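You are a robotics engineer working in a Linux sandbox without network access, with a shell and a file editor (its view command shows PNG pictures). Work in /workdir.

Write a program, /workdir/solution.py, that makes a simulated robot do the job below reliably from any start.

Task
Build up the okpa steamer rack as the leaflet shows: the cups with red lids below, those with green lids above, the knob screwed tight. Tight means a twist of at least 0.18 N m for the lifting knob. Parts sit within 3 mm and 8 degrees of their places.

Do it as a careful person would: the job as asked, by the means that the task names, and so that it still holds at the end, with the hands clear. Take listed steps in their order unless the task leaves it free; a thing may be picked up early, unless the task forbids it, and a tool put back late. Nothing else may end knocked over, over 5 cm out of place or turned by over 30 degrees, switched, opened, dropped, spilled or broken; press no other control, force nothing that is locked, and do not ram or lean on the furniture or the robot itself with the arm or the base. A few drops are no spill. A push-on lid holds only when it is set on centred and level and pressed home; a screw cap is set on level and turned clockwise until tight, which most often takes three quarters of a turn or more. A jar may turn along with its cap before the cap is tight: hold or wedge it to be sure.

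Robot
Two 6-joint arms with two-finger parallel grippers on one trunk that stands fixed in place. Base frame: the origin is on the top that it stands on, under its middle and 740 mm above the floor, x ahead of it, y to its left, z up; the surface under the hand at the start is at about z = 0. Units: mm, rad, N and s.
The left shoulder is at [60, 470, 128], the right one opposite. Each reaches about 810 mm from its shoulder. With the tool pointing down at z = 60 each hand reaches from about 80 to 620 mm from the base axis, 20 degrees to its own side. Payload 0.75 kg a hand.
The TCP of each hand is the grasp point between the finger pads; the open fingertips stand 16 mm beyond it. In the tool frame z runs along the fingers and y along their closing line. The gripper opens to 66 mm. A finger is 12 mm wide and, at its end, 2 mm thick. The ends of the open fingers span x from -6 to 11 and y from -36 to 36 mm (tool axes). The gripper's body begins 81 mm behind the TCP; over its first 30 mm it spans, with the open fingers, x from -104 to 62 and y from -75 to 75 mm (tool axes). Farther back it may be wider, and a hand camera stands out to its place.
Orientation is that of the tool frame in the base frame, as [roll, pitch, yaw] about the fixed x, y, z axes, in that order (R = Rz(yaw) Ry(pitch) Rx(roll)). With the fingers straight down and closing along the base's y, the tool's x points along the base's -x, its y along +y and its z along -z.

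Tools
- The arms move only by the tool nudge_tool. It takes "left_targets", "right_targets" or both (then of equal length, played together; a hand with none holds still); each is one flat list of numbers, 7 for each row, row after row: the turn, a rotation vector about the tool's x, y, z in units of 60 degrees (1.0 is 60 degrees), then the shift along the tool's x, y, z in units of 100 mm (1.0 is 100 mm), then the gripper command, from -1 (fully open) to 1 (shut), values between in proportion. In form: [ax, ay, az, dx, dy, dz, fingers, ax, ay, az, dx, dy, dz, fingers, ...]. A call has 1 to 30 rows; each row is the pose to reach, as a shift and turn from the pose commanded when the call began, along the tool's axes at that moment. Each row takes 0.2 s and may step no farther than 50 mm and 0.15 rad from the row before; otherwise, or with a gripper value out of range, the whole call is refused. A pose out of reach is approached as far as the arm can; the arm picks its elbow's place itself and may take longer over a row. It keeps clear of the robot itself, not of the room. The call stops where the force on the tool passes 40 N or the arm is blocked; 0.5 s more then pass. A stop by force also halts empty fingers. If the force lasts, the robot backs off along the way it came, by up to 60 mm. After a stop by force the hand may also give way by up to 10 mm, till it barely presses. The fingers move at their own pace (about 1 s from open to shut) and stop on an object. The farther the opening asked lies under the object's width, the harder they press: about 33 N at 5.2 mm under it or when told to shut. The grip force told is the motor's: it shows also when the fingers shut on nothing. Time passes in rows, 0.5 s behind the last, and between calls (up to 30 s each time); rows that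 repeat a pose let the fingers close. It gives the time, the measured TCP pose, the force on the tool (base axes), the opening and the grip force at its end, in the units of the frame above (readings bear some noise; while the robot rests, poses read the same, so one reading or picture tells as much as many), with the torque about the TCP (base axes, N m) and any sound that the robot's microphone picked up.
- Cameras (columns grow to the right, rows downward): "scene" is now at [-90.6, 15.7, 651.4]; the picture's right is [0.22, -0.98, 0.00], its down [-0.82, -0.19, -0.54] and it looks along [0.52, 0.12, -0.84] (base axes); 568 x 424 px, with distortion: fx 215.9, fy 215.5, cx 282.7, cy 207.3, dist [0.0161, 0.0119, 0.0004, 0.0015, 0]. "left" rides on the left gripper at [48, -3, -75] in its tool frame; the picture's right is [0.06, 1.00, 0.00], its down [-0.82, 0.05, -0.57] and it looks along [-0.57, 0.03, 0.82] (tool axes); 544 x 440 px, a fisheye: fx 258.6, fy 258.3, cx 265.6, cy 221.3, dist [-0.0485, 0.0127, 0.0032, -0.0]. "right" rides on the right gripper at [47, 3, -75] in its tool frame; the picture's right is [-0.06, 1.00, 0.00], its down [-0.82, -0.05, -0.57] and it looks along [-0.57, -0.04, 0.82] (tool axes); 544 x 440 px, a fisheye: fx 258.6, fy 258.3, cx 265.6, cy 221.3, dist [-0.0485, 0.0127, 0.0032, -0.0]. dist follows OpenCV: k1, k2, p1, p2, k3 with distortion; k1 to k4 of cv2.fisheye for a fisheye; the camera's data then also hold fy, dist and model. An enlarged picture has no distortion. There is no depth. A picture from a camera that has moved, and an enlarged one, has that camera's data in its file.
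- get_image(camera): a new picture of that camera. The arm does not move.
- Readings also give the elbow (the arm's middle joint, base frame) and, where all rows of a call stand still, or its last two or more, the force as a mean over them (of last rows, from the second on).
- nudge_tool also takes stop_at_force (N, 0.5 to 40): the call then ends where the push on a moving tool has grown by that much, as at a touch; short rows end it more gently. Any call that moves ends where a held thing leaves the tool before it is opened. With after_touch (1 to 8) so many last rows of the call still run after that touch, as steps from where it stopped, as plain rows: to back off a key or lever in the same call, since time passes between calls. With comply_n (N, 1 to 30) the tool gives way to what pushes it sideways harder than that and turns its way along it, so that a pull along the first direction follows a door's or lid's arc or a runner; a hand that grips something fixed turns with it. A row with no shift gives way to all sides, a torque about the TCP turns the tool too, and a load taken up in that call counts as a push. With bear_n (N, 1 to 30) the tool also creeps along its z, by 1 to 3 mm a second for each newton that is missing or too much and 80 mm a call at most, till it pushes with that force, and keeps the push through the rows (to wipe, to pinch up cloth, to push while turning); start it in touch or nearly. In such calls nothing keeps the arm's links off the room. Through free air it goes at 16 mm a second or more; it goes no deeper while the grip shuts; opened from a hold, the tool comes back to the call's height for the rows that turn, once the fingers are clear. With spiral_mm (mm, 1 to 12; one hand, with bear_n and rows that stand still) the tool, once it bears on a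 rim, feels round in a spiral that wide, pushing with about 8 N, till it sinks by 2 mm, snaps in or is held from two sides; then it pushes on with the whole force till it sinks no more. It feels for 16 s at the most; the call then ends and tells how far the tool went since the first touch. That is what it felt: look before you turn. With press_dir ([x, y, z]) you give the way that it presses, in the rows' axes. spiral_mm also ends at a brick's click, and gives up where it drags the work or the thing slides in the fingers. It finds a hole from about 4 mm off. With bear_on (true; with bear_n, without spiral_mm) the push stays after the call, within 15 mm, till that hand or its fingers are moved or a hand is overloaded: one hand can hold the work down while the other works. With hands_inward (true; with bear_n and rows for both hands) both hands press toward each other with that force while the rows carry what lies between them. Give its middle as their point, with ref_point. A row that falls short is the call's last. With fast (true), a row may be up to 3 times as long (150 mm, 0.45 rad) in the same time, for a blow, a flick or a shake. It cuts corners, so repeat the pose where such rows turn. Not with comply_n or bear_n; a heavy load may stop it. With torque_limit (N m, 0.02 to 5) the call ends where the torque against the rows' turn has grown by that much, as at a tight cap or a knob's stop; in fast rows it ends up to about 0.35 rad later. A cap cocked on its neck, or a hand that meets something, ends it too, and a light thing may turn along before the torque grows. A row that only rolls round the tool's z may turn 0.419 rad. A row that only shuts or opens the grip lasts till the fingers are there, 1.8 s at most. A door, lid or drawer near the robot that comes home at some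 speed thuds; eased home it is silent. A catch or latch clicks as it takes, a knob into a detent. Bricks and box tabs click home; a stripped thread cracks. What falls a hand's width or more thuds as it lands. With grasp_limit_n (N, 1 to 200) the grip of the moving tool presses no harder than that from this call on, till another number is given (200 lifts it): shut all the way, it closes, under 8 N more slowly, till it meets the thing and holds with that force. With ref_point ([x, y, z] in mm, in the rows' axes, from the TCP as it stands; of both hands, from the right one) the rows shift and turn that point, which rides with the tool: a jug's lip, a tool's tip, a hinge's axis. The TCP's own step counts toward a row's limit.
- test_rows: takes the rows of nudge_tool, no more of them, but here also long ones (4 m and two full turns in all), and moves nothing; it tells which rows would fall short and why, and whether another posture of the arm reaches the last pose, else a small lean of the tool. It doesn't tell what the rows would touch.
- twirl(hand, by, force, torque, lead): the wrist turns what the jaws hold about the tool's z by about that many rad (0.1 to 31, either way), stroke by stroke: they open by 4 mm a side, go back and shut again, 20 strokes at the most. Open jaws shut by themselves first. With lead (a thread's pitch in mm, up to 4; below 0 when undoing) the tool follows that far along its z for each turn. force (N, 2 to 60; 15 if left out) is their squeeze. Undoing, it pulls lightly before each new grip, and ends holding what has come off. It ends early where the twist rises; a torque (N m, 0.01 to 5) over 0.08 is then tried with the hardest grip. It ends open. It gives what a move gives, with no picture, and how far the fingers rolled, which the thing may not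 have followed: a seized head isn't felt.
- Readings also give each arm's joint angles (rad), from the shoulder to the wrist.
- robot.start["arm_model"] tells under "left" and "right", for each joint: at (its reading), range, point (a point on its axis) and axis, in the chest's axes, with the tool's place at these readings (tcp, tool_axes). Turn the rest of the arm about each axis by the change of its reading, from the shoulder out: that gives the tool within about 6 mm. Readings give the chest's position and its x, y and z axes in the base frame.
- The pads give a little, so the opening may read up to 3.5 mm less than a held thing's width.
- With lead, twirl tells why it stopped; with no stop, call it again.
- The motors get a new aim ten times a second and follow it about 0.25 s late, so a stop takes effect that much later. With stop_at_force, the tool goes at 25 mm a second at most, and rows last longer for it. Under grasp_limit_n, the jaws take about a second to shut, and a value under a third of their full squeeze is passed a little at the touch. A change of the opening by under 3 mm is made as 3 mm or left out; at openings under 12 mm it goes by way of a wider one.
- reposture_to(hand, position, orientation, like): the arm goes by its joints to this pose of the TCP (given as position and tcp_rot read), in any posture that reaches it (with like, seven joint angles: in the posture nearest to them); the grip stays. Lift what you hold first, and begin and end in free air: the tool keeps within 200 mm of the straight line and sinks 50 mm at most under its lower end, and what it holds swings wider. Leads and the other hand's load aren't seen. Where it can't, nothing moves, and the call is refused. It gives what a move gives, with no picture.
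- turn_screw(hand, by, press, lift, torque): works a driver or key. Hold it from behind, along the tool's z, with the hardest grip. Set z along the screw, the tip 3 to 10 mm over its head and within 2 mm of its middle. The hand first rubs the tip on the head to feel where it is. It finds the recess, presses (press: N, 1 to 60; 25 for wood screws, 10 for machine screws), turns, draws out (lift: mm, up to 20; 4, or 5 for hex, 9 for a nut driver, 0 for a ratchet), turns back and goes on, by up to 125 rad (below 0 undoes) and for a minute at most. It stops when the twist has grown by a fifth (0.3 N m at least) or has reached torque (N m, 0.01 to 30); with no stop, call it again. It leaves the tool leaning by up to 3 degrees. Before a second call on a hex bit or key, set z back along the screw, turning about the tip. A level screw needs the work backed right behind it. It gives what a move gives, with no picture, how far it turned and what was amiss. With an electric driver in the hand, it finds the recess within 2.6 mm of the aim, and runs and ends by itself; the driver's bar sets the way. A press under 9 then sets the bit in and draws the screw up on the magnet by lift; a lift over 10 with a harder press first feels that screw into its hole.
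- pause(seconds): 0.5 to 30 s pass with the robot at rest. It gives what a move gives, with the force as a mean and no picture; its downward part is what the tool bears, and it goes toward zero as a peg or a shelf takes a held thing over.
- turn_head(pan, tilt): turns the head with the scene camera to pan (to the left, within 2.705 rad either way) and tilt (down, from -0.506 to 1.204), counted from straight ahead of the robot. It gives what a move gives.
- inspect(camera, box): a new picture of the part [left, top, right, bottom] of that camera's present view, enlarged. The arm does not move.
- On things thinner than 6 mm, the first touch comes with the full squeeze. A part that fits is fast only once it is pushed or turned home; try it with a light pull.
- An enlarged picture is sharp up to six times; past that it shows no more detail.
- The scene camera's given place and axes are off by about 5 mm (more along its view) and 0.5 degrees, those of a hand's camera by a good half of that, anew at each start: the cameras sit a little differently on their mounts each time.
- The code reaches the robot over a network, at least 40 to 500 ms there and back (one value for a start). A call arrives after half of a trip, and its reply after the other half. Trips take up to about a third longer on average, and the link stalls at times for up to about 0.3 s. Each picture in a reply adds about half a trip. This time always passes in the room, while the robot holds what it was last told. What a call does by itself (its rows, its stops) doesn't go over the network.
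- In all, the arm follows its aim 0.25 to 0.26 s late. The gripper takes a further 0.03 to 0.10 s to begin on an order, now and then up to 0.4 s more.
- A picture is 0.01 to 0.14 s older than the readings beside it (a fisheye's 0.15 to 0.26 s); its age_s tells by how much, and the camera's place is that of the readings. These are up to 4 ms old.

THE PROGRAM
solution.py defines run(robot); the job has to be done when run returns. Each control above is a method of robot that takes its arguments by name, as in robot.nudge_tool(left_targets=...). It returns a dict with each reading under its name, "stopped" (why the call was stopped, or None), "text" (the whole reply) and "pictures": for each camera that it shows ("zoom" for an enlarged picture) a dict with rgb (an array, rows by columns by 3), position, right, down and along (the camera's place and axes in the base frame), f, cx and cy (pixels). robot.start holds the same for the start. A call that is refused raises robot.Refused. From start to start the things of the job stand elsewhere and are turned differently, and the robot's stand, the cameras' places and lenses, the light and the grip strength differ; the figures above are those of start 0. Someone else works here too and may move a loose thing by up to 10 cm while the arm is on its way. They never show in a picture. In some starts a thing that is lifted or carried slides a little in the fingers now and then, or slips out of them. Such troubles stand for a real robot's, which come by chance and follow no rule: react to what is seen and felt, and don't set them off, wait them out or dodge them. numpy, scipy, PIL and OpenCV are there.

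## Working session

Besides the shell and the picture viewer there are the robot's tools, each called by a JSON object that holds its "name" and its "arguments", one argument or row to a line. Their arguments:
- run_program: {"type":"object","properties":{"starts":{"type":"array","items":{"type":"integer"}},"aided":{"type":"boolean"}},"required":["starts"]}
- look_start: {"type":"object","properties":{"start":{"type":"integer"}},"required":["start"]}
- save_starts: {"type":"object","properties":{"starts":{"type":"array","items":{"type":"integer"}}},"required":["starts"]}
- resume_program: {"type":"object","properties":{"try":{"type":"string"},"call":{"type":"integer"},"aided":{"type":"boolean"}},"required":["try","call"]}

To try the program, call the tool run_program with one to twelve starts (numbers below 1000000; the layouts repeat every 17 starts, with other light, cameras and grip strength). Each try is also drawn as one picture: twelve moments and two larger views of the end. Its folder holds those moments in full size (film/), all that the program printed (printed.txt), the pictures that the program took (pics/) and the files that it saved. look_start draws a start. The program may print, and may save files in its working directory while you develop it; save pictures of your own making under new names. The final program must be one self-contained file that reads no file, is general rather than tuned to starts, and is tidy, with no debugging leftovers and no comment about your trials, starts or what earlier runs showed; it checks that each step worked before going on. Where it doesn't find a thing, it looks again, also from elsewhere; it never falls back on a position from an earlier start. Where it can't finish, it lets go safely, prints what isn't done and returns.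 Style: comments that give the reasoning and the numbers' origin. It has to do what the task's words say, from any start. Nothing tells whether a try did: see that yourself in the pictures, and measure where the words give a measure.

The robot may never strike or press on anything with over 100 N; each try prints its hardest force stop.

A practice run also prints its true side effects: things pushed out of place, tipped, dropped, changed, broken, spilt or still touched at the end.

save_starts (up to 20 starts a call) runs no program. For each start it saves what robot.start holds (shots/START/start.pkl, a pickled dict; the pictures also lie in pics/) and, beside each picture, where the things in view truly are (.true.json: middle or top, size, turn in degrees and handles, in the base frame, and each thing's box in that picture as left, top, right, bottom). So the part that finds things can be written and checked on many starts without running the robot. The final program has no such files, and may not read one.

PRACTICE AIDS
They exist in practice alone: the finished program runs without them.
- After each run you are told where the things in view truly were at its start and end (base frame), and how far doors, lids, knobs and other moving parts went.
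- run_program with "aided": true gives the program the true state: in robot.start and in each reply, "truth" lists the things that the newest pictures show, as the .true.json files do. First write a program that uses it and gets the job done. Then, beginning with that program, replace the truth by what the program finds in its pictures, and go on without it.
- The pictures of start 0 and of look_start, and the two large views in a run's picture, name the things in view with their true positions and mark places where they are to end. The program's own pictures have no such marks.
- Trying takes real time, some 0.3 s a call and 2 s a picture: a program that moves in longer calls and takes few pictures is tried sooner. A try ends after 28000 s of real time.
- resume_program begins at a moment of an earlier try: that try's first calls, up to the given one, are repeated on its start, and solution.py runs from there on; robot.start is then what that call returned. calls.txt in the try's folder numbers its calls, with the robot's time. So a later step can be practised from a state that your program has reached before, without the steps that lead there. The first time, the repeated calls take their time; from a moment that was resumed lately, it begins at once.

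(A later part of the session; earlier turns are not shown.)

```bash
cd /workdir; cat > solution.py <<'E'
import numpy as np
from PIL import Image
def run(robot):
    def z(name,box,cam='scene'):
        r=robot.inspect(camera=cam,box=box)
        p=r['pictures']['zoom']
        print(name,{k:v for k,v in p.items() if k!='rgb'},p['rgb'].shape)
        Image.fromarray(p['rgb']).save(name+'.png')
        return r
    r=z('leaf',[200,30,365,155])
    print(r['text']); print(r.keys()); print(r.get('truth'))
    z('leaf1',[205,45,285,120])
    z('leaf2',[280,45,360,120])
    z('leaf3',[205,85,285,150])
    z('leaf4',[280,85,360,150])
    z('stand',[220,165,310,245])
    z('tier',[130,130,210,190])
    z('tier2',[365,145,445,210])
    z('small',[230,135,335,190])
    z('cups',[380,210,460,260])
E
```

```text
(no output)
```

{"name": "run_program", "arguments": {
  "starts": [2],
  "aided": true
}}

```text
start 2: the program ran to its end; ended at 2 s after 10 calls; force stops 0; side effects: none; picture: runs/002_start2/film.png
truly, at the start (base frame, mm): steamer stand middle [293.0, 74.0, 80.0], turned 3.0 degrees; steamer tier middle [466.0, 395.0, 24.0], turned -84.0 degrees; red okpa cup middle [250.0, 460.0, 35.0], turned 62.0 degrees; red okpa cup middle [228.0, -261.0, 35.0], turned 130.0 degrees; red okpa cup middle [162.0, 233.0, 26.0], turned 119.0 degrees; red okpa cup middle [481.0, 48.0, 26.0], turned -66.0 degrees; steamer tier middle [432.0, -328.0, 24.0], turned 26.0 degrees; green okpa cup middle [227.0, -349.0, 35.0], turned 90.0 degrees; green okpa cup middle [118.0, 328.0, 26.0], turned -85.0 degrees; green okpa cup middle [205.0, -130.0, 35.0], turned 128.0 degrees; green okpa cup middle [501.0, -56.0, 26.0], turned -90.0 degrees; spacer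 sleeve middle [468.0, 153.0, 20.0], turned 5.0 degrees; lifting knob middle [423.0, -86.0, 14.0], turned -46.0 degrees; yellow t-shirt middle [300.0, 644.0, 35.0], its own corners (two of the hem, then the upper outer ends) [[295.0, 563.0, 2.0], [277.0, 639.0, 1.0], [398.0, 660.0, 1.0], [227.0, 583.0, 3.0]], the middle of its top edge [353.0, 736.0, 2.0], 17% lying open; right cup board middle [350.0, -247.0, 5.0], turned -90.0 degrees; left cup board middle [351.0, 341.0, 5.0], turned -88.0 degrees
truly, at the end (base frame, mm): steamer stand middle [293.0, 74.0, 80.0], turned 3.0 degrees; steamer tier middle [466.0, 395.0, 24.0], turned -84.0 degrees; red okpa cup middle [250.0, 460.0, 35.0], turned 62.0 degrees; red okpa cup middle [228.0, -261.0, 35.0], turned 130.0 degrees; red okpa cup middle [162.0, 233.0, 26.0], turned 119.0 degrees; red okpa cup middle [481.0, 48.0, 26.0], turned -66.0 degrees; steamer tier middle [432.0, -328.0, 24.0], turned 26.0 degrees; green okpa cup middle [227.0, -349.0, 35.0], turned 90.0 degrees; green okpa cup middle [118.0, 328.0, 26.0], turned -85.0 degrees; green okpa cup middle [205.0, -130.0, 35.0], turned 128.0 degrees; green okpa cup middle [501.0, -56.0, 26.0], turned -90.0 degrees; spacer sleeve middle [468.0, 153.0, 20.0], turned 5.0 degrees; lifting knob middle [423.0, -86.0, 14.0], turned -46.0 degrees; yellow t-shirt middle [300.0, 644.0, 35.0], its own corners (two of the hem, then the upper outer ends) [[295.0, 563.0, 2.0], [277.0, 639.0, 1.0], [398.0, 660.0, 1.0], [227.0, 583.0, 3.0]], the middle of its top edge [353.0, 736.0, 2.0], 17% lying open; right cup board middle [350.0, -247.0, 5.0], turned -90.0 degrees; left cup board middle [351.0, 341.0, 5.0], turned -88.0 degrees
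-247.0, 5.0], 'size': [280.0, 320.0, 9.0], 'yaw': -90.0, 'tilt': 0, 'foot_top_z': [0.0, 9.0]}, {'name': 'left cup board', 'centre': [351.0, 341.0, 5.0], 'size': [280.0, 320.0, 9.0], 'yaw': -88.0, 'tilt': 0, 'foot_top_z': [0.0, 9.0]}]
leaf1 {'position': array([-90.2,   4.3, 650.1]), 'right': array([ 0.0612, -0.9981,  0.    ]), 'down': array([-0.8525, -0.0523, -0.5201]), 'along': array([ 0.5192,  0.0319, -0.8541]), 'f': 1523.1, 'cx': 497.5, 'cy': 916.3, 'age_s': 0.095} (421, 568, 3)
leaf2 {'position': array([-90.2,   4.3, 650.1]), 'right': array([ 0.0612, -0.9981,  0.    ]), 'down': array([-0.8525, -0.0523, -0.5201]), 'along': array([ 0.5192,  0.0319, -0.8541]), 'f': 1519.8, 'cx': 74.2, 'cy': 914.3, 'age_s': 0.116} (421, 568, 3)
leaf3 {'position': array([-90.2,   4.3, 650.1]), 'right': array([ 0.0612, -0.9981,  0.    ]), 'down': array([-0.8525, -0.0523, -0.5201]), 'along': array([ 0.5192,  0.0319, -0.8541]), 'f': 1745.3, 'cx': 529.0, 'cy': 794.1, 'age_s': 0.113} (421, 568, 3)
leaf4 {'position': array([-90.2,   4.3, 650.1]), 'right': array([ 0.0612, -0.9981,  0.    ]), 'down': array([-0.8525, -0.0523, -0.5201]), 'along': array([ 0.5192,  0.0319, -0.8541]), 'f': 1743.2, 'cx': 42.9, 'cy': 793.1, 'age_s': 0.101} (421, 568, 3)
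stand {'position': array([-90.2,   4.3, 650.1]), 'right': array([ 0.0612, -0.9981,  0.    ]), 'down': array([-0.8525, -0.0523, -0.5201]), 'along': array([ 0.5192,  0.0319, -0.8541]), 'f': 1411.5, 'cx': 376.9, 'cy': 222.7, 'age_s': 0.095} (421, 568, 3)
tier {'position': array([-90.2,   4.3, 650.1]), 'right': array([ 0.0612, -0.9981,  0.    ]), 'down': array([-0.8525, -0.0523, -0.5201]), 'along': array([ 0.5192,  0.0319, -0.8541]), 'f': 1882.7, 'cx': 1071.8, 'cy': 542.3, 'age_s': 0.089} (421, 568, 3)
tier2 {'position': array([-90.2,   4.3, 650.1]), 'right': array([ 0.0612, -0.9981,  0.    ]), 'down': array([-0.8525, -0.0523, -0.5201]), 'along': array([ 0.5192,  0.0319, -0.8541]), 'f': 1740.9, 'cx': -502.8, 'cy': 403.6, 'age_s': 0.086} (421, 568, 3)
small {'position': array([-90.2,   4.3, 650.1]), 'right': array([ 0.0612, -0.9981,  0.    ]), 'down': array([-0.8525, -0.0523, -0.5201]), 'along': array([ 0.5192,  0.0319, -0.8541]), 'f': 1452.7, 'cx': 285.3, 'cy': 453.3, 'age_s': 0.104} (421, 568, 3)
cups {'position': array([-90.2,   4.3, 650.1]), 'right': array([ 0.0612, -0.9981,  0.    ]), 'down': array([-0.8525, -0.0523, -0.5201]), 'along': array([ 0.5192,  0.0319, -0.8541]), 'f': 1947.0, 'cx': -702.3, 'cy': 10.4, 'age_s': 0.088} (421, 568, 3)
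```

```bash
cd /workdir; ls runs/002_start2 runs/002_start2/pics; cat runs/002_start2/calls.txt | cut -c1-200; cat > mont.py <<'E'
import sys
from PIL import Image, ImageDraw
def mont(files,out,cols=3,scale=1.0):
    ims=[Image.open(f).convert('RGB') for f in files]
    if scale!=1: ims=[i.resize((int(i.width*scale),int(i.height*scale)),Image.LANCZOS) for i in ims]
    w=max(i.width for i in ims);h=max(i.height for i in ims)
    rows=(len(ims)+cols-1)//cols
    m=Image.new('RGB',(w*cols,h*rows))
    for k,i in enumerate(ims):
        ImageDraw.Draw(i).text((3,3),files[k].split('/')[-1],fill=(255,255,0))
        m.paste(i,(w*(k%cols),h*(k//cols)))
    m.save(out)
if __name__=='__main__':
    mont(sys.argv[4:],sys.argv[1],int(sys.argv[2]),float(sys.argv[3]))
E
cd runs/002_start2; python3 ../../mont.py /tmp/a.png 2 1.3 leaf1.png leaf2.png leaf3.png leaf4.png; python3 ../../mont.py /tmp/b.png 3 1 leaf.png stand.png tier.png tier2.png small.png cups.png
```

```text
runs/002_start2:
calls.txt
cups.png
film
film.png
leaf.png
leaf1.png
leaf2.png
leaf3.png
leaf4.png
pics
printed.txt
small.png
solution.py
stand.png
tier.png
tier2.png

runs/002_start2/pics:
000_left.json
000_left.png
000_right.json
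000_right.png
000_scene.json
000_scene.png
001_zoom.json
001_zoom.png
002_zoom.json
002_zoom.png
003_zoom.json
003_zoom.png
004_zoom.json
004_zoom.png
005_zoom.json
005_zoom.png
006_zoom.json
006_zoom.png
007_zoom.json
007_zoom.png
008_zoom.json
008_zoom.png
009_zoom.json
009_zoom.png
010_zoom.json
010_zoom.png
1 0.1 s inspect
2 0.3 s inspect
3 0.5 s inspect
4 0.8 s inspect
5 1.0 s inspect
6 1.2 s inspect
7 1.5 s inspect
8 1.7 s inspect
9 2.0 s inspect
10 2.2 s inspect
```

View /tmp/a.png

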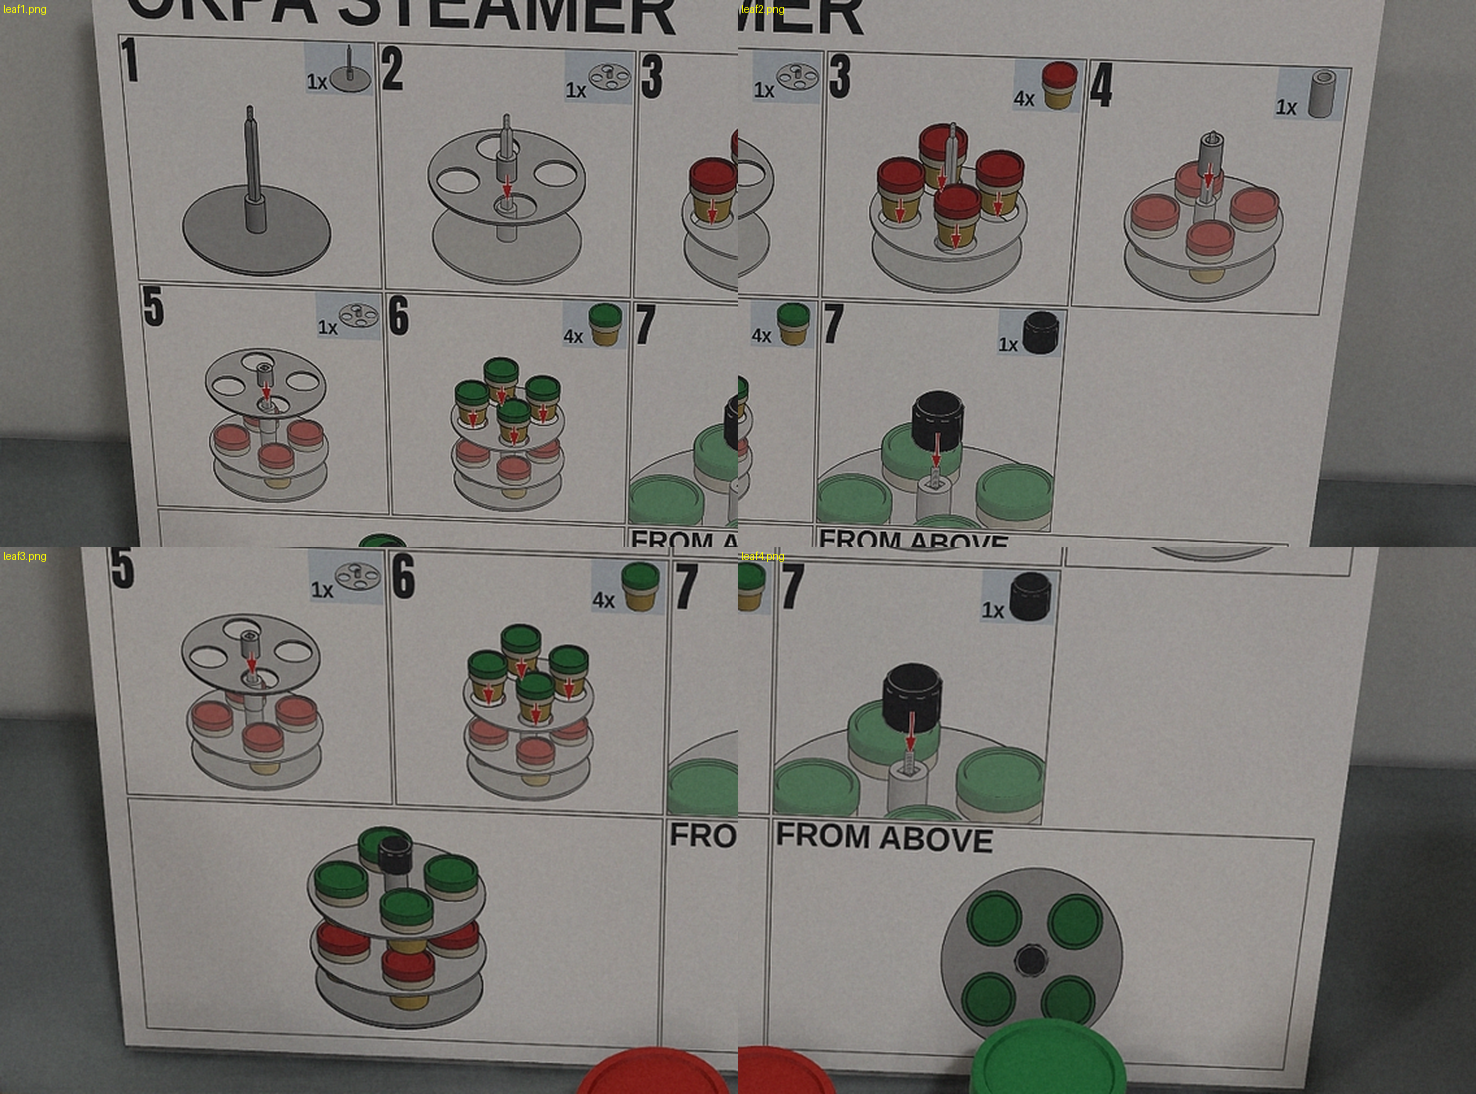

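View /tmp/b.png

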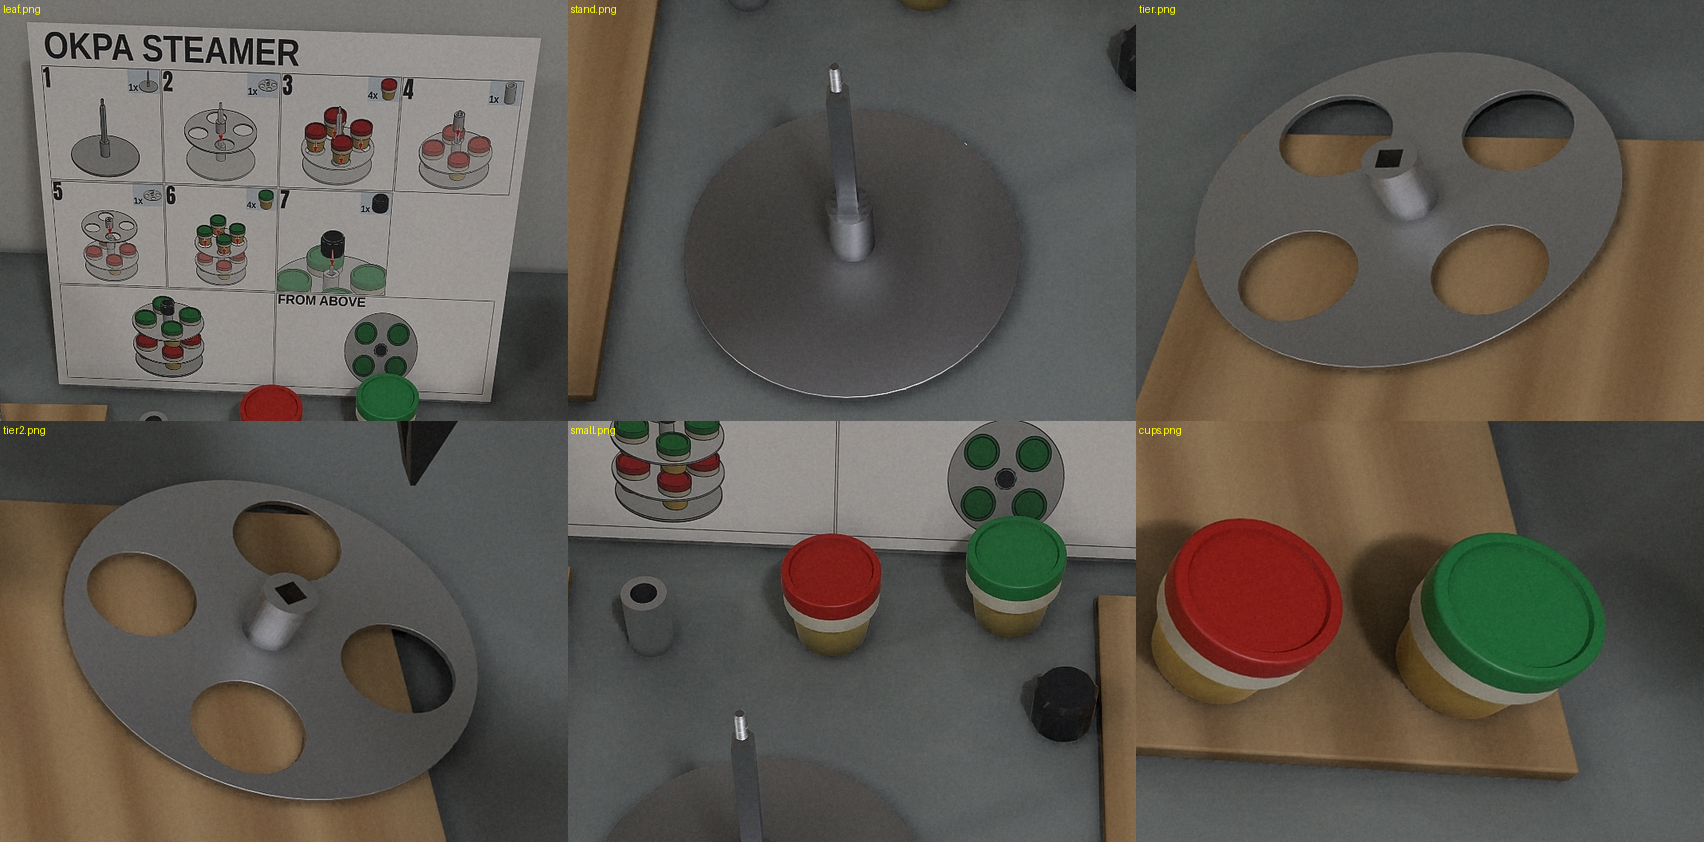

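```bash
cd /workdir; mkdir -p dev; cat > dev/x_base.py <<'E'
import numpy as np, pickle, time
from scipy.spatial.transform import Rotation as Rot
from PIL import Image
LOG=[]
def rpy(r): return Rot.from_euler('xyz',r).as_matrix()
def rv(R): return Rot.from_matrix(R).as_rotvec()
def ex(v): return Rot.from_rotvec(v).as_matrix()
def down(yaw=0,lean=0,roll=0):
    # fingers down; yaw about z; lean>0 points the fingers along +x (before yaw)
    return ex([0,0,np.radians(yaw)])@ex([0,-np.radians(lean),0])@ex([np.radians(roll),0,0])@np.diag([-1.,1,-1])
class Rb:
    def __init__(s,robot):
        s.r=robot; s.last=robot.start
        s.cmd={h:(rpy(s.last[h+'_tcp_rot']),np.array(s.last[h+'_position'])) for h in('left','right')}
        s.g={'left':-1,'right':-1}
        LOG.append(('start',{},robot.start,dict(s.cmd),''))
    def call(s,name,tag='',**k):
        t=time.time()
        r=getattr(s.r,name)(**k)
        if 'left_position' in r: s.last=r
        LOG.append((name,k,r,dict(s.cmd),tag))
        return r
    def pose(s,h): return rpy(s.last[h+'_tcp_rot']),np.array(s.last[h+'_position'])
    def move(s,h,p=None,R=None,g=None,step=40,hold=0,tag='',quiet=False,**k):
        R0,p0=s.cmd[h]
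        R=R0 if R is None else R; p=p0 if p is None else np.array(p,float)
        if g is not None: s.g[h]=g
        d=R0.T@(p-p0); w=rv(R0.T@R)
        n=int(max(1,np.ceil(np.linalg.norm(d)/step),np.ceil(np.linalg.norm(w)/0.13)))
        rows=[]
        for i in list(range(1,n+1))+[n]*hold: rows+=list(w*i/n/(np.pi/3))+list(d*i/n/100)+[s.g[h]]
        s.cmd[h]=(R,p)
        r=s.call('nudge_tool',tag,**{h+'_targets':[float(v) for v in rows]},**k)
        if not quiet: s.show(h,tag)
        return r
    def show(s,h,tag=''):
        R,p=s.cmd[h]; Rm,pm=s.pose(h); r=s.last
        print('%-8s t%.1f cmd'%(tag,r['time_s']),p.round(1),'err',(pm-p).round(1),np.degrees(rv(Rm@R.T)).round(2),'F',r[h+'_ft_force'],'w',r[h+'_grip_width'],r['stopped'] or '')
    def repo(s,h,p,R,tag=''):
        s.cmd[h]=(R,np.array(p,float))
        r=s.call('reposture_to',tag,hand=h,position=[float(v) for v in p],orientation=[float(v) for v in Rot.from_matrix(R).as_euler('xyz')])
        s.show(h,tag); return r
    def pic(s,c,tag=''): return s.call('get_image',tag,camera=c)
    def zoom(s,c,box,tag=''): return s.call('inspect',tag,camera=c,box=[int(v) for v in box])
    def save(s): pickle.dump(LOG,open('log.pkl','wb'))
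E
cat > dev/x1.py <<'E'
def run(robot):
    b=Rb(robot)
    try:
        h='left'
        t=time.time()
        r=b.repo(h,[293,200,260],down(-30))
        print(r['text'], list(r['pictures']), time.time()-t)
        t=time.time()
        r=b.move(h,[293,150,240],down(-40),tag='a')
        print(r['text'], list(r['pictures']), time.time()-t)
        t=time.time()
        r=b.pic('left'); print(r['text'],r.keys(),time.time()-t, r['truth'][0])
        b.call('pause',seconds=2); b.show(h,'pause')
        p=np.array([293,150,240.])
        for ax in range(3):
            for d in [1,2,3,4,6,8,6,4,2,0,-2,-4,0]:
                q=p.copy(); q[ax]+=d
                b.move(h,q,tag='ax%d %d'%(ax,d))
        b.move(h,[293,74,215],down(-55),tag='over')
        b.pic('left'); b.pic('scene')
        b.zoom('left',[180,130,350,300])
        b.move(h,[293,74,185],down(-55),tag='over')
        b.pic('left')
        b.zoom('left',[200,150,330,280])
        b.zoom('scene',[190,40,350,200])
        b.move(h,[250,0,250],down(0),tag='front')
        b.zoom('scene',[200,20,400,200])
        b.move(h,[250,0,250],down(-90),tag='side')
        b.zoom('scene',[200,20,400,200])
        r=b.move(h,[250,0,250],down(-90,60),tag='side',g=1,hold=5)
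        b.zoom('scene',[150,20,350,200])
        b.pic('left')
    finally:
        b.save()
E
cat dev/x_base.py dev/x1.py > solution.py
```

```text
(no output)
```

{"name": "run_program", "arguments": {
  "starts": [2],
  "aided": true
}}

```text
start 2: the program ran to its end; ended at 49 s after 58 calls; force stops 0; side effects: none; picture: runs/003_start2/film.png
truly, at the start (base frame, mm): steamer stand middle [293.0, 74.0, 80.0], turned 3.0 degrees; steamer tier middle [466.0, 395.0, 24.0], turned -84.0 degrees; red okpa cup middle [250.0, 460.0, 35.0], turned 62.0 degrees; red okpa cup middle [228.0, -261.0, 35.0], turned 130.0 degrees; red okpa cup middle [162.0, 233.0, 26.0], turned 119.0 degrees; red okpa cup middle [481.0, 48.0, 26.0], turned -66.0 degrees; steamer tier middle [432.0, -328.0, 24.0], turned 26.0 degrees; green okpa cup middle [227.0, -349.0, 35.0], turned 90.0 degrees; green okpa cup middle [118.0, 328.0, 26.0], turned -85.0 degrees; green okpa cup middle [205.0, -130.0, 35.0], turned 128.0 degrees; green okpa cup middle [501.0, -56.0, 26.0], turned -90.0 degrees; spacer sleeve middle [468.0, 153.0, 20.0], turned 5.0 degrees; lifting knob middle [423.0, -86.0, 14.0], turned -46.0 degrees; yellow t-shirt middle [300.0, 644.0, 35.0], its own corners (two of the hem, then the upper outer ends) [[295.0, 563.0, 2.0], [277.0, 639.0, 1.0], [398.0, 660.0, 1.0], [227.0, 583.0, 3.0]], the middle of its top edge [353.0, 736.0, 2.0], 17% lying open; right cup board middle [350.0, -247.0, 5.0], turned -90.0 degrees; left cup board middle [351.0, 341.0, 5.0], turned -88.0 degrees
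truly, at the end (base frame, mm): steamer stand middle [293.0, 74.0, 80.0], turned 3.0 degrees; steamer tier middle [466.0, 395.0, 24.0], turned -84.0 degrees; red okpa cup middle [250.0, 460.0, 35.0], turned 62.0 degrees; red okpa cup middle [228.0, -261.0, 35.0], turned 130.0 degrees; red okpa cup middle [162.0, 233.0, 26.0], turned 119.0 degrees; red okpa cup middle [481.0, 48.0, 26.0], turned -66.0 degrees; steamer tier middle [432.0, -328.0, 24.0], turned 26.0 degrees; green okpa cup middle [227.0, -349.0, 35.0], turned 90.0 degrees; green okpa cup middle [118.0, 328.0, 26.0], turned -85.0 degrees; green okpa cup middle [205.0, -130.0, 35.0], turned 128.0 degrees; green okpa cup middle [501.0, -56.0, 26.0], turned -90.0 degrees; spacer sleeve middle [468.0, 153.0, 20.0], turned 5.0 degrees; lifting knob middle [423.0, -86.0, 14.0], turned -46.0 degrees; right cup board middle [350.0, -247.0, 5.0], turned -90.0 degrees; steamer leaflet middle [640.0, 50.0, 133.0], turned -90.0 degrees; left cup board middle [351.0, 341.0, 5.0], turned -88.0 degrees
1.85 1.44 0.19] F [1.7, -2.2, -0.7] w 66.0 
ax1 4    t22.4 cmd [293. 154. 240.] err [  1.1   0.8 -14.7] [1.77 1.35 0.19] F [-0.7, 1.4, -3.5] w 66.0 
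ax1 2    t23.1 cmd [293. 152. 240.] err [  0.7   1.4 -13. ] [1.55 1.17 0.2 ] F [-2.0, 2.7, -3.6] w 66.0 
ax1 0    t23.9 cmd [293. 150. 240.] err [  0.7   1.3 -10.6] [1.08 0.89 0.2 ] F [-2.3, 4.6, -5.0] w 66.0 
ax1 -2   t24.7 cmd [293. 148. 240.] err [ 0.8  1.2 -7.1] [0.67 0.48 0.2 ] F [-4.2, 6.3, -4.6] w 66.0 
ax1 -4   t25.5 cmd [293. 146. 240.] err [ 0.8  2.1 -4.8] [0.51 0.47 0.2 ] F [-5.0, 6.5, -5.3] w 66.0 
ax1 0    t26.3 cmd [293. 150. 240.] err [ 0.8 -2.  -4.7] [0.51 0.47 0.2 ] F [0.7, -0.6, 0.2] w 66.0 
ax2 1    t27.1 cmd [293. 150. 241.] err [ 0.8 -1.9 -5.8] [0.51 0.47 0.2 ] F [-0.5, 0.5, -0.8] w 66.0 
ax2 2    t27.9 cmd [293. 150. 242.] err [ 0.5 -1.5 -6.8] [0.67 0.48 0.2 ] F [-2.9, 2.1, -2.4] w 66.0 
ax2 3    t28.7 cmd [293. 150. 243.] err [ 0.3 -1.1 -7.7] [0.78 0.62 0.2 ] F [-1.8, 2.9, -2.6] w 66.0 
ax2 4    t29.4 cmd [293. 150. 244.] err [-0.2 -0.5 -7.9] [0.86 0.7  0.2 ] F [-4.6, 5.4, -5.3] w 66.0 
ax2 6    t30.3 cmd [293. 150. 246.] err [ 0.2 -0.3 -8.3] [0.86 0.7  0.2 ] F [-3.5, 5.6, -5.3] w 66.0 
ax2 8    t31.1 cmd [293. 150. 248.] err [ 0.1 -0.5 -8.6] [0.86 0.7  0.2 ] F [-3.9, 4.0, -5.2] w 66.0 
ax2 6    t31.8 cmd [293. 150. 246.] err [ 0.  -0.4 -6. ] [0.86 0.7  0.2 ] F [-0.6, 1.0, 0.6] w 66.0 
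ax2 4    t32.6 cmd [293. 150. 244.] err [ 0.3 -1.  -4.8] [0.7  0.61 0.2 ] F [2.3, -3.7, 4.4] w 66.0 
ax2 2    t33.4 cmd [293. 150. 242.] err [ 0.7 -0.8 -5.2] [0.74 0.65 0.2 ] F [2.0, -3.7, 4.0] w 66.0 
ax2 0    t34.2 cmd [293. 150. 240.] err [ 0.1 -0.5 -6.1] [0.86 0.7  0.2 ] F [2.7, -4.1, 3.9] w 66.0 
ax2 -2   t35.0 cmd [293. 150. 238.] err [ 0.4 -0.8 -4.5] [0.82 0.66 0.2 ] F [3.1, -3.5, 4.1] w 66.0 
ax2 -4   t35.8 cmd [293. 150. 236.] err [ 1.  -1.2 -4.5] [0.75 0.57 0.2 ] F [2.3, -3.6, 3.4] w 66.0 
ax2 0    t36.5 cmd [293. 150. 240.] err [ 0.1 -0.5 -8.3] [0.86 0.7  0.2 ] F [-3.2, 3.1, -3.5] w 66.0 
over     t37.7 cmd [293.  74. 215.] err [-0.1  2.8 -5. ] [0.77 0.3  0.59] F [-5.3, 9.9, -5.0] w 66.0 
over     t38.9 cmd [293.  74. 185.] err [ 0.7  0.8 -1.3] [0.61 0.32 0.31] F [1.0, -1.5, 2.9] w 66.0 
front    t41.5 cmd [250.   0. 250.] err [ 1.5  1.4 -5.5] [ 0.61  0.29 -0.09] F [-6.1, 14.0, -7.7] w 66.0 
side     t44.8 cmd [250.   0. 250.] err [ 1.2 -1.5 -9.4] [1.03 0.38 0.59] F [0.6, -3.3, 3.0] w 66.0 
side     t48.3 cmd [250.   0. 250.] err [  0.2  -3.3 -18.9] [ 2.12  1.11 -0.18] F [4.6, -7.2, 0.4] w 0.0
```

```bash
cd /workdir; cat runs/003*/printed.txt | cut -c1-250; ls runs/003*/pics
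```

```text
         t2.2 cmd [293. 200. 260.] err [  3.1  -1.2 -16.5] [1.82 1.6  0.1 ] F [0.7, -0.2, -4.7] w 66.0 
time_s: 2.2
left_position: [296.1, 198.8, 243.5]
left_tcp_rot: [3.128, -0.04, 2.62]
left_ft_force: [0.7, -0.2, -4.7]
left_ft_torque: [-0.21, -0.17, 0.0]
left_grip_width: 66.0
left_grip_force: 0.1
left_joint angles: [0.855, 0.03, 0.0, 1.484, 0.0, 1.67, 0.332]
left_elbow: [104.9, 418.2, 426.0]
right_position: [303.1, -288.7, 269.9]
right_tcp_rot: [-3.135, -0.007, -3.14]
right_ft_force: [-2.3, -1.6, -2.3]
right_ft_torque: [0.06, -0.16, -0.03]
right_grip_width: 66.0
right_grip_force: 0.2
right_joint angles: [0.642, -0.171, 0.0, 1.621, 0.0, 1.702, 0.639]
right_elbow: [65.9, -465.2, 434.0]
chest position: [0.0, 0.1, 127.9]
chest axes: [[1.0, 0.0, 0.0], [0.0, 1.0, 0.0], [0.0, 0.0, 1.0]]
head pan, tilt: [0.061, 1.025] [] 2.019477128982544
a        t3.2 cmd [293. 150. 240.] err [-1.1  4.5 -3.4] [0.94 0.63 0.6 ] F [-4.1, 7.1, -3.5] w 66.0 
time_s: 3.2
left_position: [291.9, 154.5, 236.6]
left_tcp_rot: [3.136, -0.019, 2.454]
left_ft_force: [-4.1, 7.1, -3.5]
left_ft_torque: [0.23, 0.09, 0.04]
left_grip_width: 66.0
left_grip_force: 0.0
left_joint angles: [0.937, 0.124, 0.0, 1.388, 0.0, 1.651, 0.248]
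left_elbow: [117.1, 392.0, 418.0]
right_position: [303.1, -288.7, 269.9]
right_tcp_rot: [-3.135, -0.007, -3.14]
right_ft_force: [-0.4, -0.9, -1.2]
right_ft_torque: [-0.03, -0.05, -0.04]
right_grip_width: 66.0
right_grip_force: 0.0
right_joint angles: [0.641, -0.171, 0.0, 1.621, 0.0, 1.702, 0.639]
right_elbow: [65.9, -465.2, 434.0]
left joints allow a turn about the tool's z of: [3.142, -2.793]
chest position: [0.0, 0.1, 127.9]
chest axes: [[1.0, 0.0, 0.0], [0.0, 1.0, 0.0], [0.0, 0.0, 1.0]]
head pan, tilt: [0.061, 1.025] [] 0.8442938327789307
taken dict_keys(['stopped', 'text', 'taken', 'truth', 'pictures']) 0.6453466415405273 {'name': 'steamer stand', 'centre': [293.0, 74.0, 80.0], 'size': [180.0, 180.0, 159.0], 'yaw': 3.0, 'tilt': 0, 'foot_top_z': [0.0, 159.0]}
pause    t5.9 cmd [293. 150. 240.] err [-0.8  3.  -3.8] [0.78 0.62 0.49] F [-4.3, 5.5, -2.5] w 66.0 
ax0 1    t6.7 cmd [294. 150. 240.] err [-1.6  2.8 -4.2] [0.78 0.62 0.32] F [-4.5, 7.0, -3.7] w 66.0 
ax0 2    t7.5 cmd [295. 150. 240.] err [-2.2  1.9 -4.6] [0.9  0.67 0.2 ] F [-4.7, 7.0, -3.4] w 66.0 
ax0 3    t8.2 cmd [296. 150. 240.] err [-2.6  1.6 -4.7] [0.81 0.74 0.2 ] F [-4.7, 6.0, -4.3] w 66.0 
ax0 4    t9.0 cmd [297. 150. 240.] err [-2.1  2.1 -4.8] [0.78 0.62 0.2 ] F [-6.1, 7.1, -2.6] w 66.0 
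ax0 6    t9.8 cmd [299. 150. 240.] err [-2.2  1.9 -4.7] [0.78 0.62 0.2 ] F [-5.5, 7.1, -4.1] w 66.0 
ax0 8    t10.6 cmd [301. 150. 240.] err [-2.2  1.5 -4.5] [0.75 0.57 0.09] F [-6.0, 6.8, -4.8] w 66.0 
ax0 6    t11.4 cmd [299. 150. 240.] err [ 0.1  1.4 -4.4] [0.67 0.48 0.2 ] F [-2.1, 4.9, -3.0] w 66.0 
ax0 4    t12.2 cmd [297. 150. 240.] err [ 0.9  0.6 -4.5] [0.67 0.48 0.09] F [-1.2, 1.3, -0.1] w 66.0 
ax0 2    t12.9 cmd [295. 150. 240.] err [ 1.7 -0.2 -4.5] [0.67 0.48 0.2 ] F [2.8, -3.5, 3.2] w 66.0 
ax0 0    t13.7 cmd [293. 150. 240.] err [ 2.2 -0.5 -6.2] [0.89 0.75 0.2 ] F [3.7, -4.4, 3.4] w 66.0 
ax0 -2   t14.5 cmd [291. 150. 240.] err [ 2.3 -1.2 -7.3] [1.05 0.76 0.2 ] F [3.5, -5.2, 3.6] w 66.0 
ax0 -4   t15.3 cmd [289. 150. 240.] err [ 2.2 -0.9 -9.6] [1.39 1.08 0.2 ] F [4.9, -6.7, 3.5] w 66.0 
ax0 0    t16.1 cmd [293. 150. 240.] err [-1.3 -0.4 -9.8] [1.39 1.08 0.2 ] F [-1.5, 1.3, -2.3] w 66.0 
ax1 1    t16.9 cmd [293. 151. 240.] err [-0.9 -1.2 -9.7] [1.39 1.08 0.2 ] F [-1.2, -1.1, -1.2] w 66.0 
ax1 2    t17.6 cmd [293. 152. 240.] err [ 0.2 -1.7 -9.6] [1.32 0.99 0.2 ] F [2.2, -3.6, 2.7] w 66.0 
ax1 3    t18.4 cmd [293. 153. 240.] err [ 0.3 -2.6 -9.7] [1.32 0.99 0.2 ] F [2.3, -6.1, 3.0] w 66.0 
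ax1 4    t19.2 cmd [293. 154. 240.] err [  0.9  -2.8 -10.2] [1.39 1.08 0.2 ] F [4.4, -6.5, 5.2] w 66.0 
ax1 6    t20.0 cmd [293. 156. 240.] err [  1.   -3.3 -12.4] [1.58 1.3  0.2 ] F [5.4, -8.7, 3.7] w 66.0 
ax1 8    t20.8 cmd [293. 158. 240.] err [  0.9  -3.2 -15. ] [1.85 1.44 0.19] F [5.4, -8.1, 3.6] w 66.0 
ax1 6    t21.6 cmd [293. 156. 240.] err [  1.1  -1.1 -14.9] [1.85 1.44 0.19] F [1.7, -2.2, -0.7] w 66.0 
ax1 4    t22.4 cmd [293. 154. 240.] err [  1.1   0.8 -14.7] [1.77 1.35 0.19] F [-0.7, 1.4, -3.5] w 66.0 
ax1 2    t23.1 cmd [293. 152. 240.] err [  0.7   1.4 -13. ] [1.55 1.17 0.2 ] F [-2.0, 2.7, -3.6] w 66.0 
ax1 0    t23.9 cmd [293. 150. 240.] err [  0.7   1.3 -10.6] [1.08 0.89 0.2 ] F [-2.3, 4.6, -5.0] w 66.0 
ax1 -2   t24.7 cmd [293. 148. 240.] err [ 0.8  1.2 -7.1] [0.67 0.48 0.2 ] F [-4.2, 6.3, -4.6] w 66.0 
ax1 -4   t25.5 cmd [293. 146. 240.] err [ 0.8  2.1 -4.8] [0.51 0.47 0.2 ] F [-5.0, 6.5, -5.3] w 66.0 
ax1 0    t26.3 cmd [293. 150. 240.] err [ 0.8 -2.  -4.7] [0.51 0.47 0.2 ] F [0.7, -0.6, 0.2] w 66.0 
ax2 1    t27.1 cmd [293. 150. 241.] err [ 0.8 -1.9 -5.8] [0.51 0.47 0.2 ] F [-0.5, 0.5, -0.8] w 66.0 
ax2 2    t27.9 cmd [293. 150. 242.] err [ 0.5 -1.5 -6.8] [0.67 0.48 0.2 ] F [-2.9, 2.1, -2.4] w 66.0 
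ax2 3    t28.7 cmd [293. 150. 243.] err [ 0.3 -1.1 -7.7] [0.78 0.62 0.2 ] F [-1.8, 2.9, -2.6] w 66.0 
ax2 4    t29.4 cmd [293. 150. 244.] err [-0.2 -0.5 -7.9] [0.86 0.7  0.2 ] F [-4.6, 5.4, -5.3] w 66.0 
ax2 6    t30.3 cmd [293. 150. 246.] err [ 0.2 -0.3 -8.3] [0.86 0.7  0.2 ] F [-3.5, 5.6, -5.3] w 66.0 
ax2 8    t31.1 cmd [293. 150. 248.] err [ 0.1 -0.5 -8.6] [0.86 0.7  0.2 ] F [-3.9, 4.0, -5.2] w 66.0 
ax2 6    t31.8 cmd [293. 150. 246.] err [ 0.  -0.4 -6. ] [0.86 0.7  0.2 ] F [-0.6, 1.0, 0.6] w 66.0 
ax2 4    t32.6 cmd [293. 150. 244.] err [ 0.3 -1.  -4.8] [0.7  0.61 0.2 ] F [2.3, -3.7, 4.4] w 66.0 
ax2 2    t33.4 cmd [293. 150. 242.] err [ 0.7 -0.8 -5.2] [0.74 0.65 0.2 ] F [2.0, -3.7, 4.0] w 66.0 
ax2 0    t34.2 cmd [293. 150. 240.] err [ 0.1 -0.5 -6.1] [0.86 0.7  0.2 ] F [2.7, -4.1, 3.9] w 66.0 
ax2 -2   t35.0 cmd [293. 150. 238.] err [ 0.4 -0.8 -4.5] [0.82 0.66 0.2 ] F [3.1, -3.5, 4.1] w 66.0 
ax2 -4   t35.8 cmd [293. 150. 236.] err [ 1.  -1.2 -4.5] [0.75 0.57 0.2 ] F [2.3, -3.6, 3.4] w 66.0 
ax2 0    t36.5 cmd [293. 150. 240.] err [ 0.1 -0.5 -8.3] [0.86 0.7  0.2 ] F [-3.2, 3.1, -3.5] w 66.0 
over     t37.7 cmd [293.  74. 215.] err [-0.1  2.8 -5. ] [0.77 0.3  0.59] F [-5.3, 9.9, -5.0] w 66.0 
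over     t38.9 cmd [293.  74. 185.] err [ 0.7  0.8 -1.3] [0.61 0.32 0.31] F [1.0, -1.5, 2.9] w 66.0 
front    t41.5 cmd [250.   0. 250.] err [ 1.5  1.4 -5.5] [ 0.61  0.29 -0.09] F [-6.1, 14.0, -7.7] w 66.0 
side     t44.8 cmd [250.   0. 250.] err [ 1.2 -1.5 -9.4] [1.03 0.38 0.59] F [0.6, -3.3, 3.0] w 66.0 
side     t48.3 cmd [250.   0. 250.] err [  0.2  -3.3 -18.9] [ 2.12  1.11 -0.18] F [4.6, -7.2, 0.4] w 0.0 
000_left.json
000_left.png
000_right.json
000_right.png
000_scene.json
000_scene.png
003_left.json
003_left.png
051_left.json
051_left.png
052_scene.json
052_scene.png
053_zoom.json
053_zoom.png
055_left.json
055_left.png
056_zoom.json
056_zoom.png
057_zoom.json
057_zoom.png
059_zoom.json
059_zoom.png
062_zoom.json
062_zoom.png
064_zoom.json
064_zoom.png
065_left.json
065_left.png
```

```bash
cd /workdir/runs/003*/pics; python3 /workdir/mont.py /tmp/a.png 3 1 051_left.png 052_scene.png 053_zoom.png 055_left.png 056_zoom.png 057_zoom.png 059_zoom.png 062_zoom.png 064_zoom.png 065_left.png; cat 053_zoom.json; echo; cat 051_left.json
```

```text
{"position": [262.5, 110.6, 285.6], "right": [0.7775, 0.6288, 0.0044], "down": [0.5166, -0.6427, 0.5658], "along": [0.3587, -0.4376, -0.8246], "f": 752.4, "cx": 274.0, "cy": 293.7, "age_s": 0.24}
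{"position": [262.4, 110.9, 285.5], "right": [0.7775, 0.6289, 0.0043], "down": [0.5169, -0.643, 0.5652], "along": [0.3583, -0.4371, -0.825], "f": 258.6, "cx": 265.6, "cy": 221.3, "fy": 258.3, "dist": [-0.0485, 0.0127, 0.0032, -0.0], "model": "fisheye", "age_s": 0.21}
```

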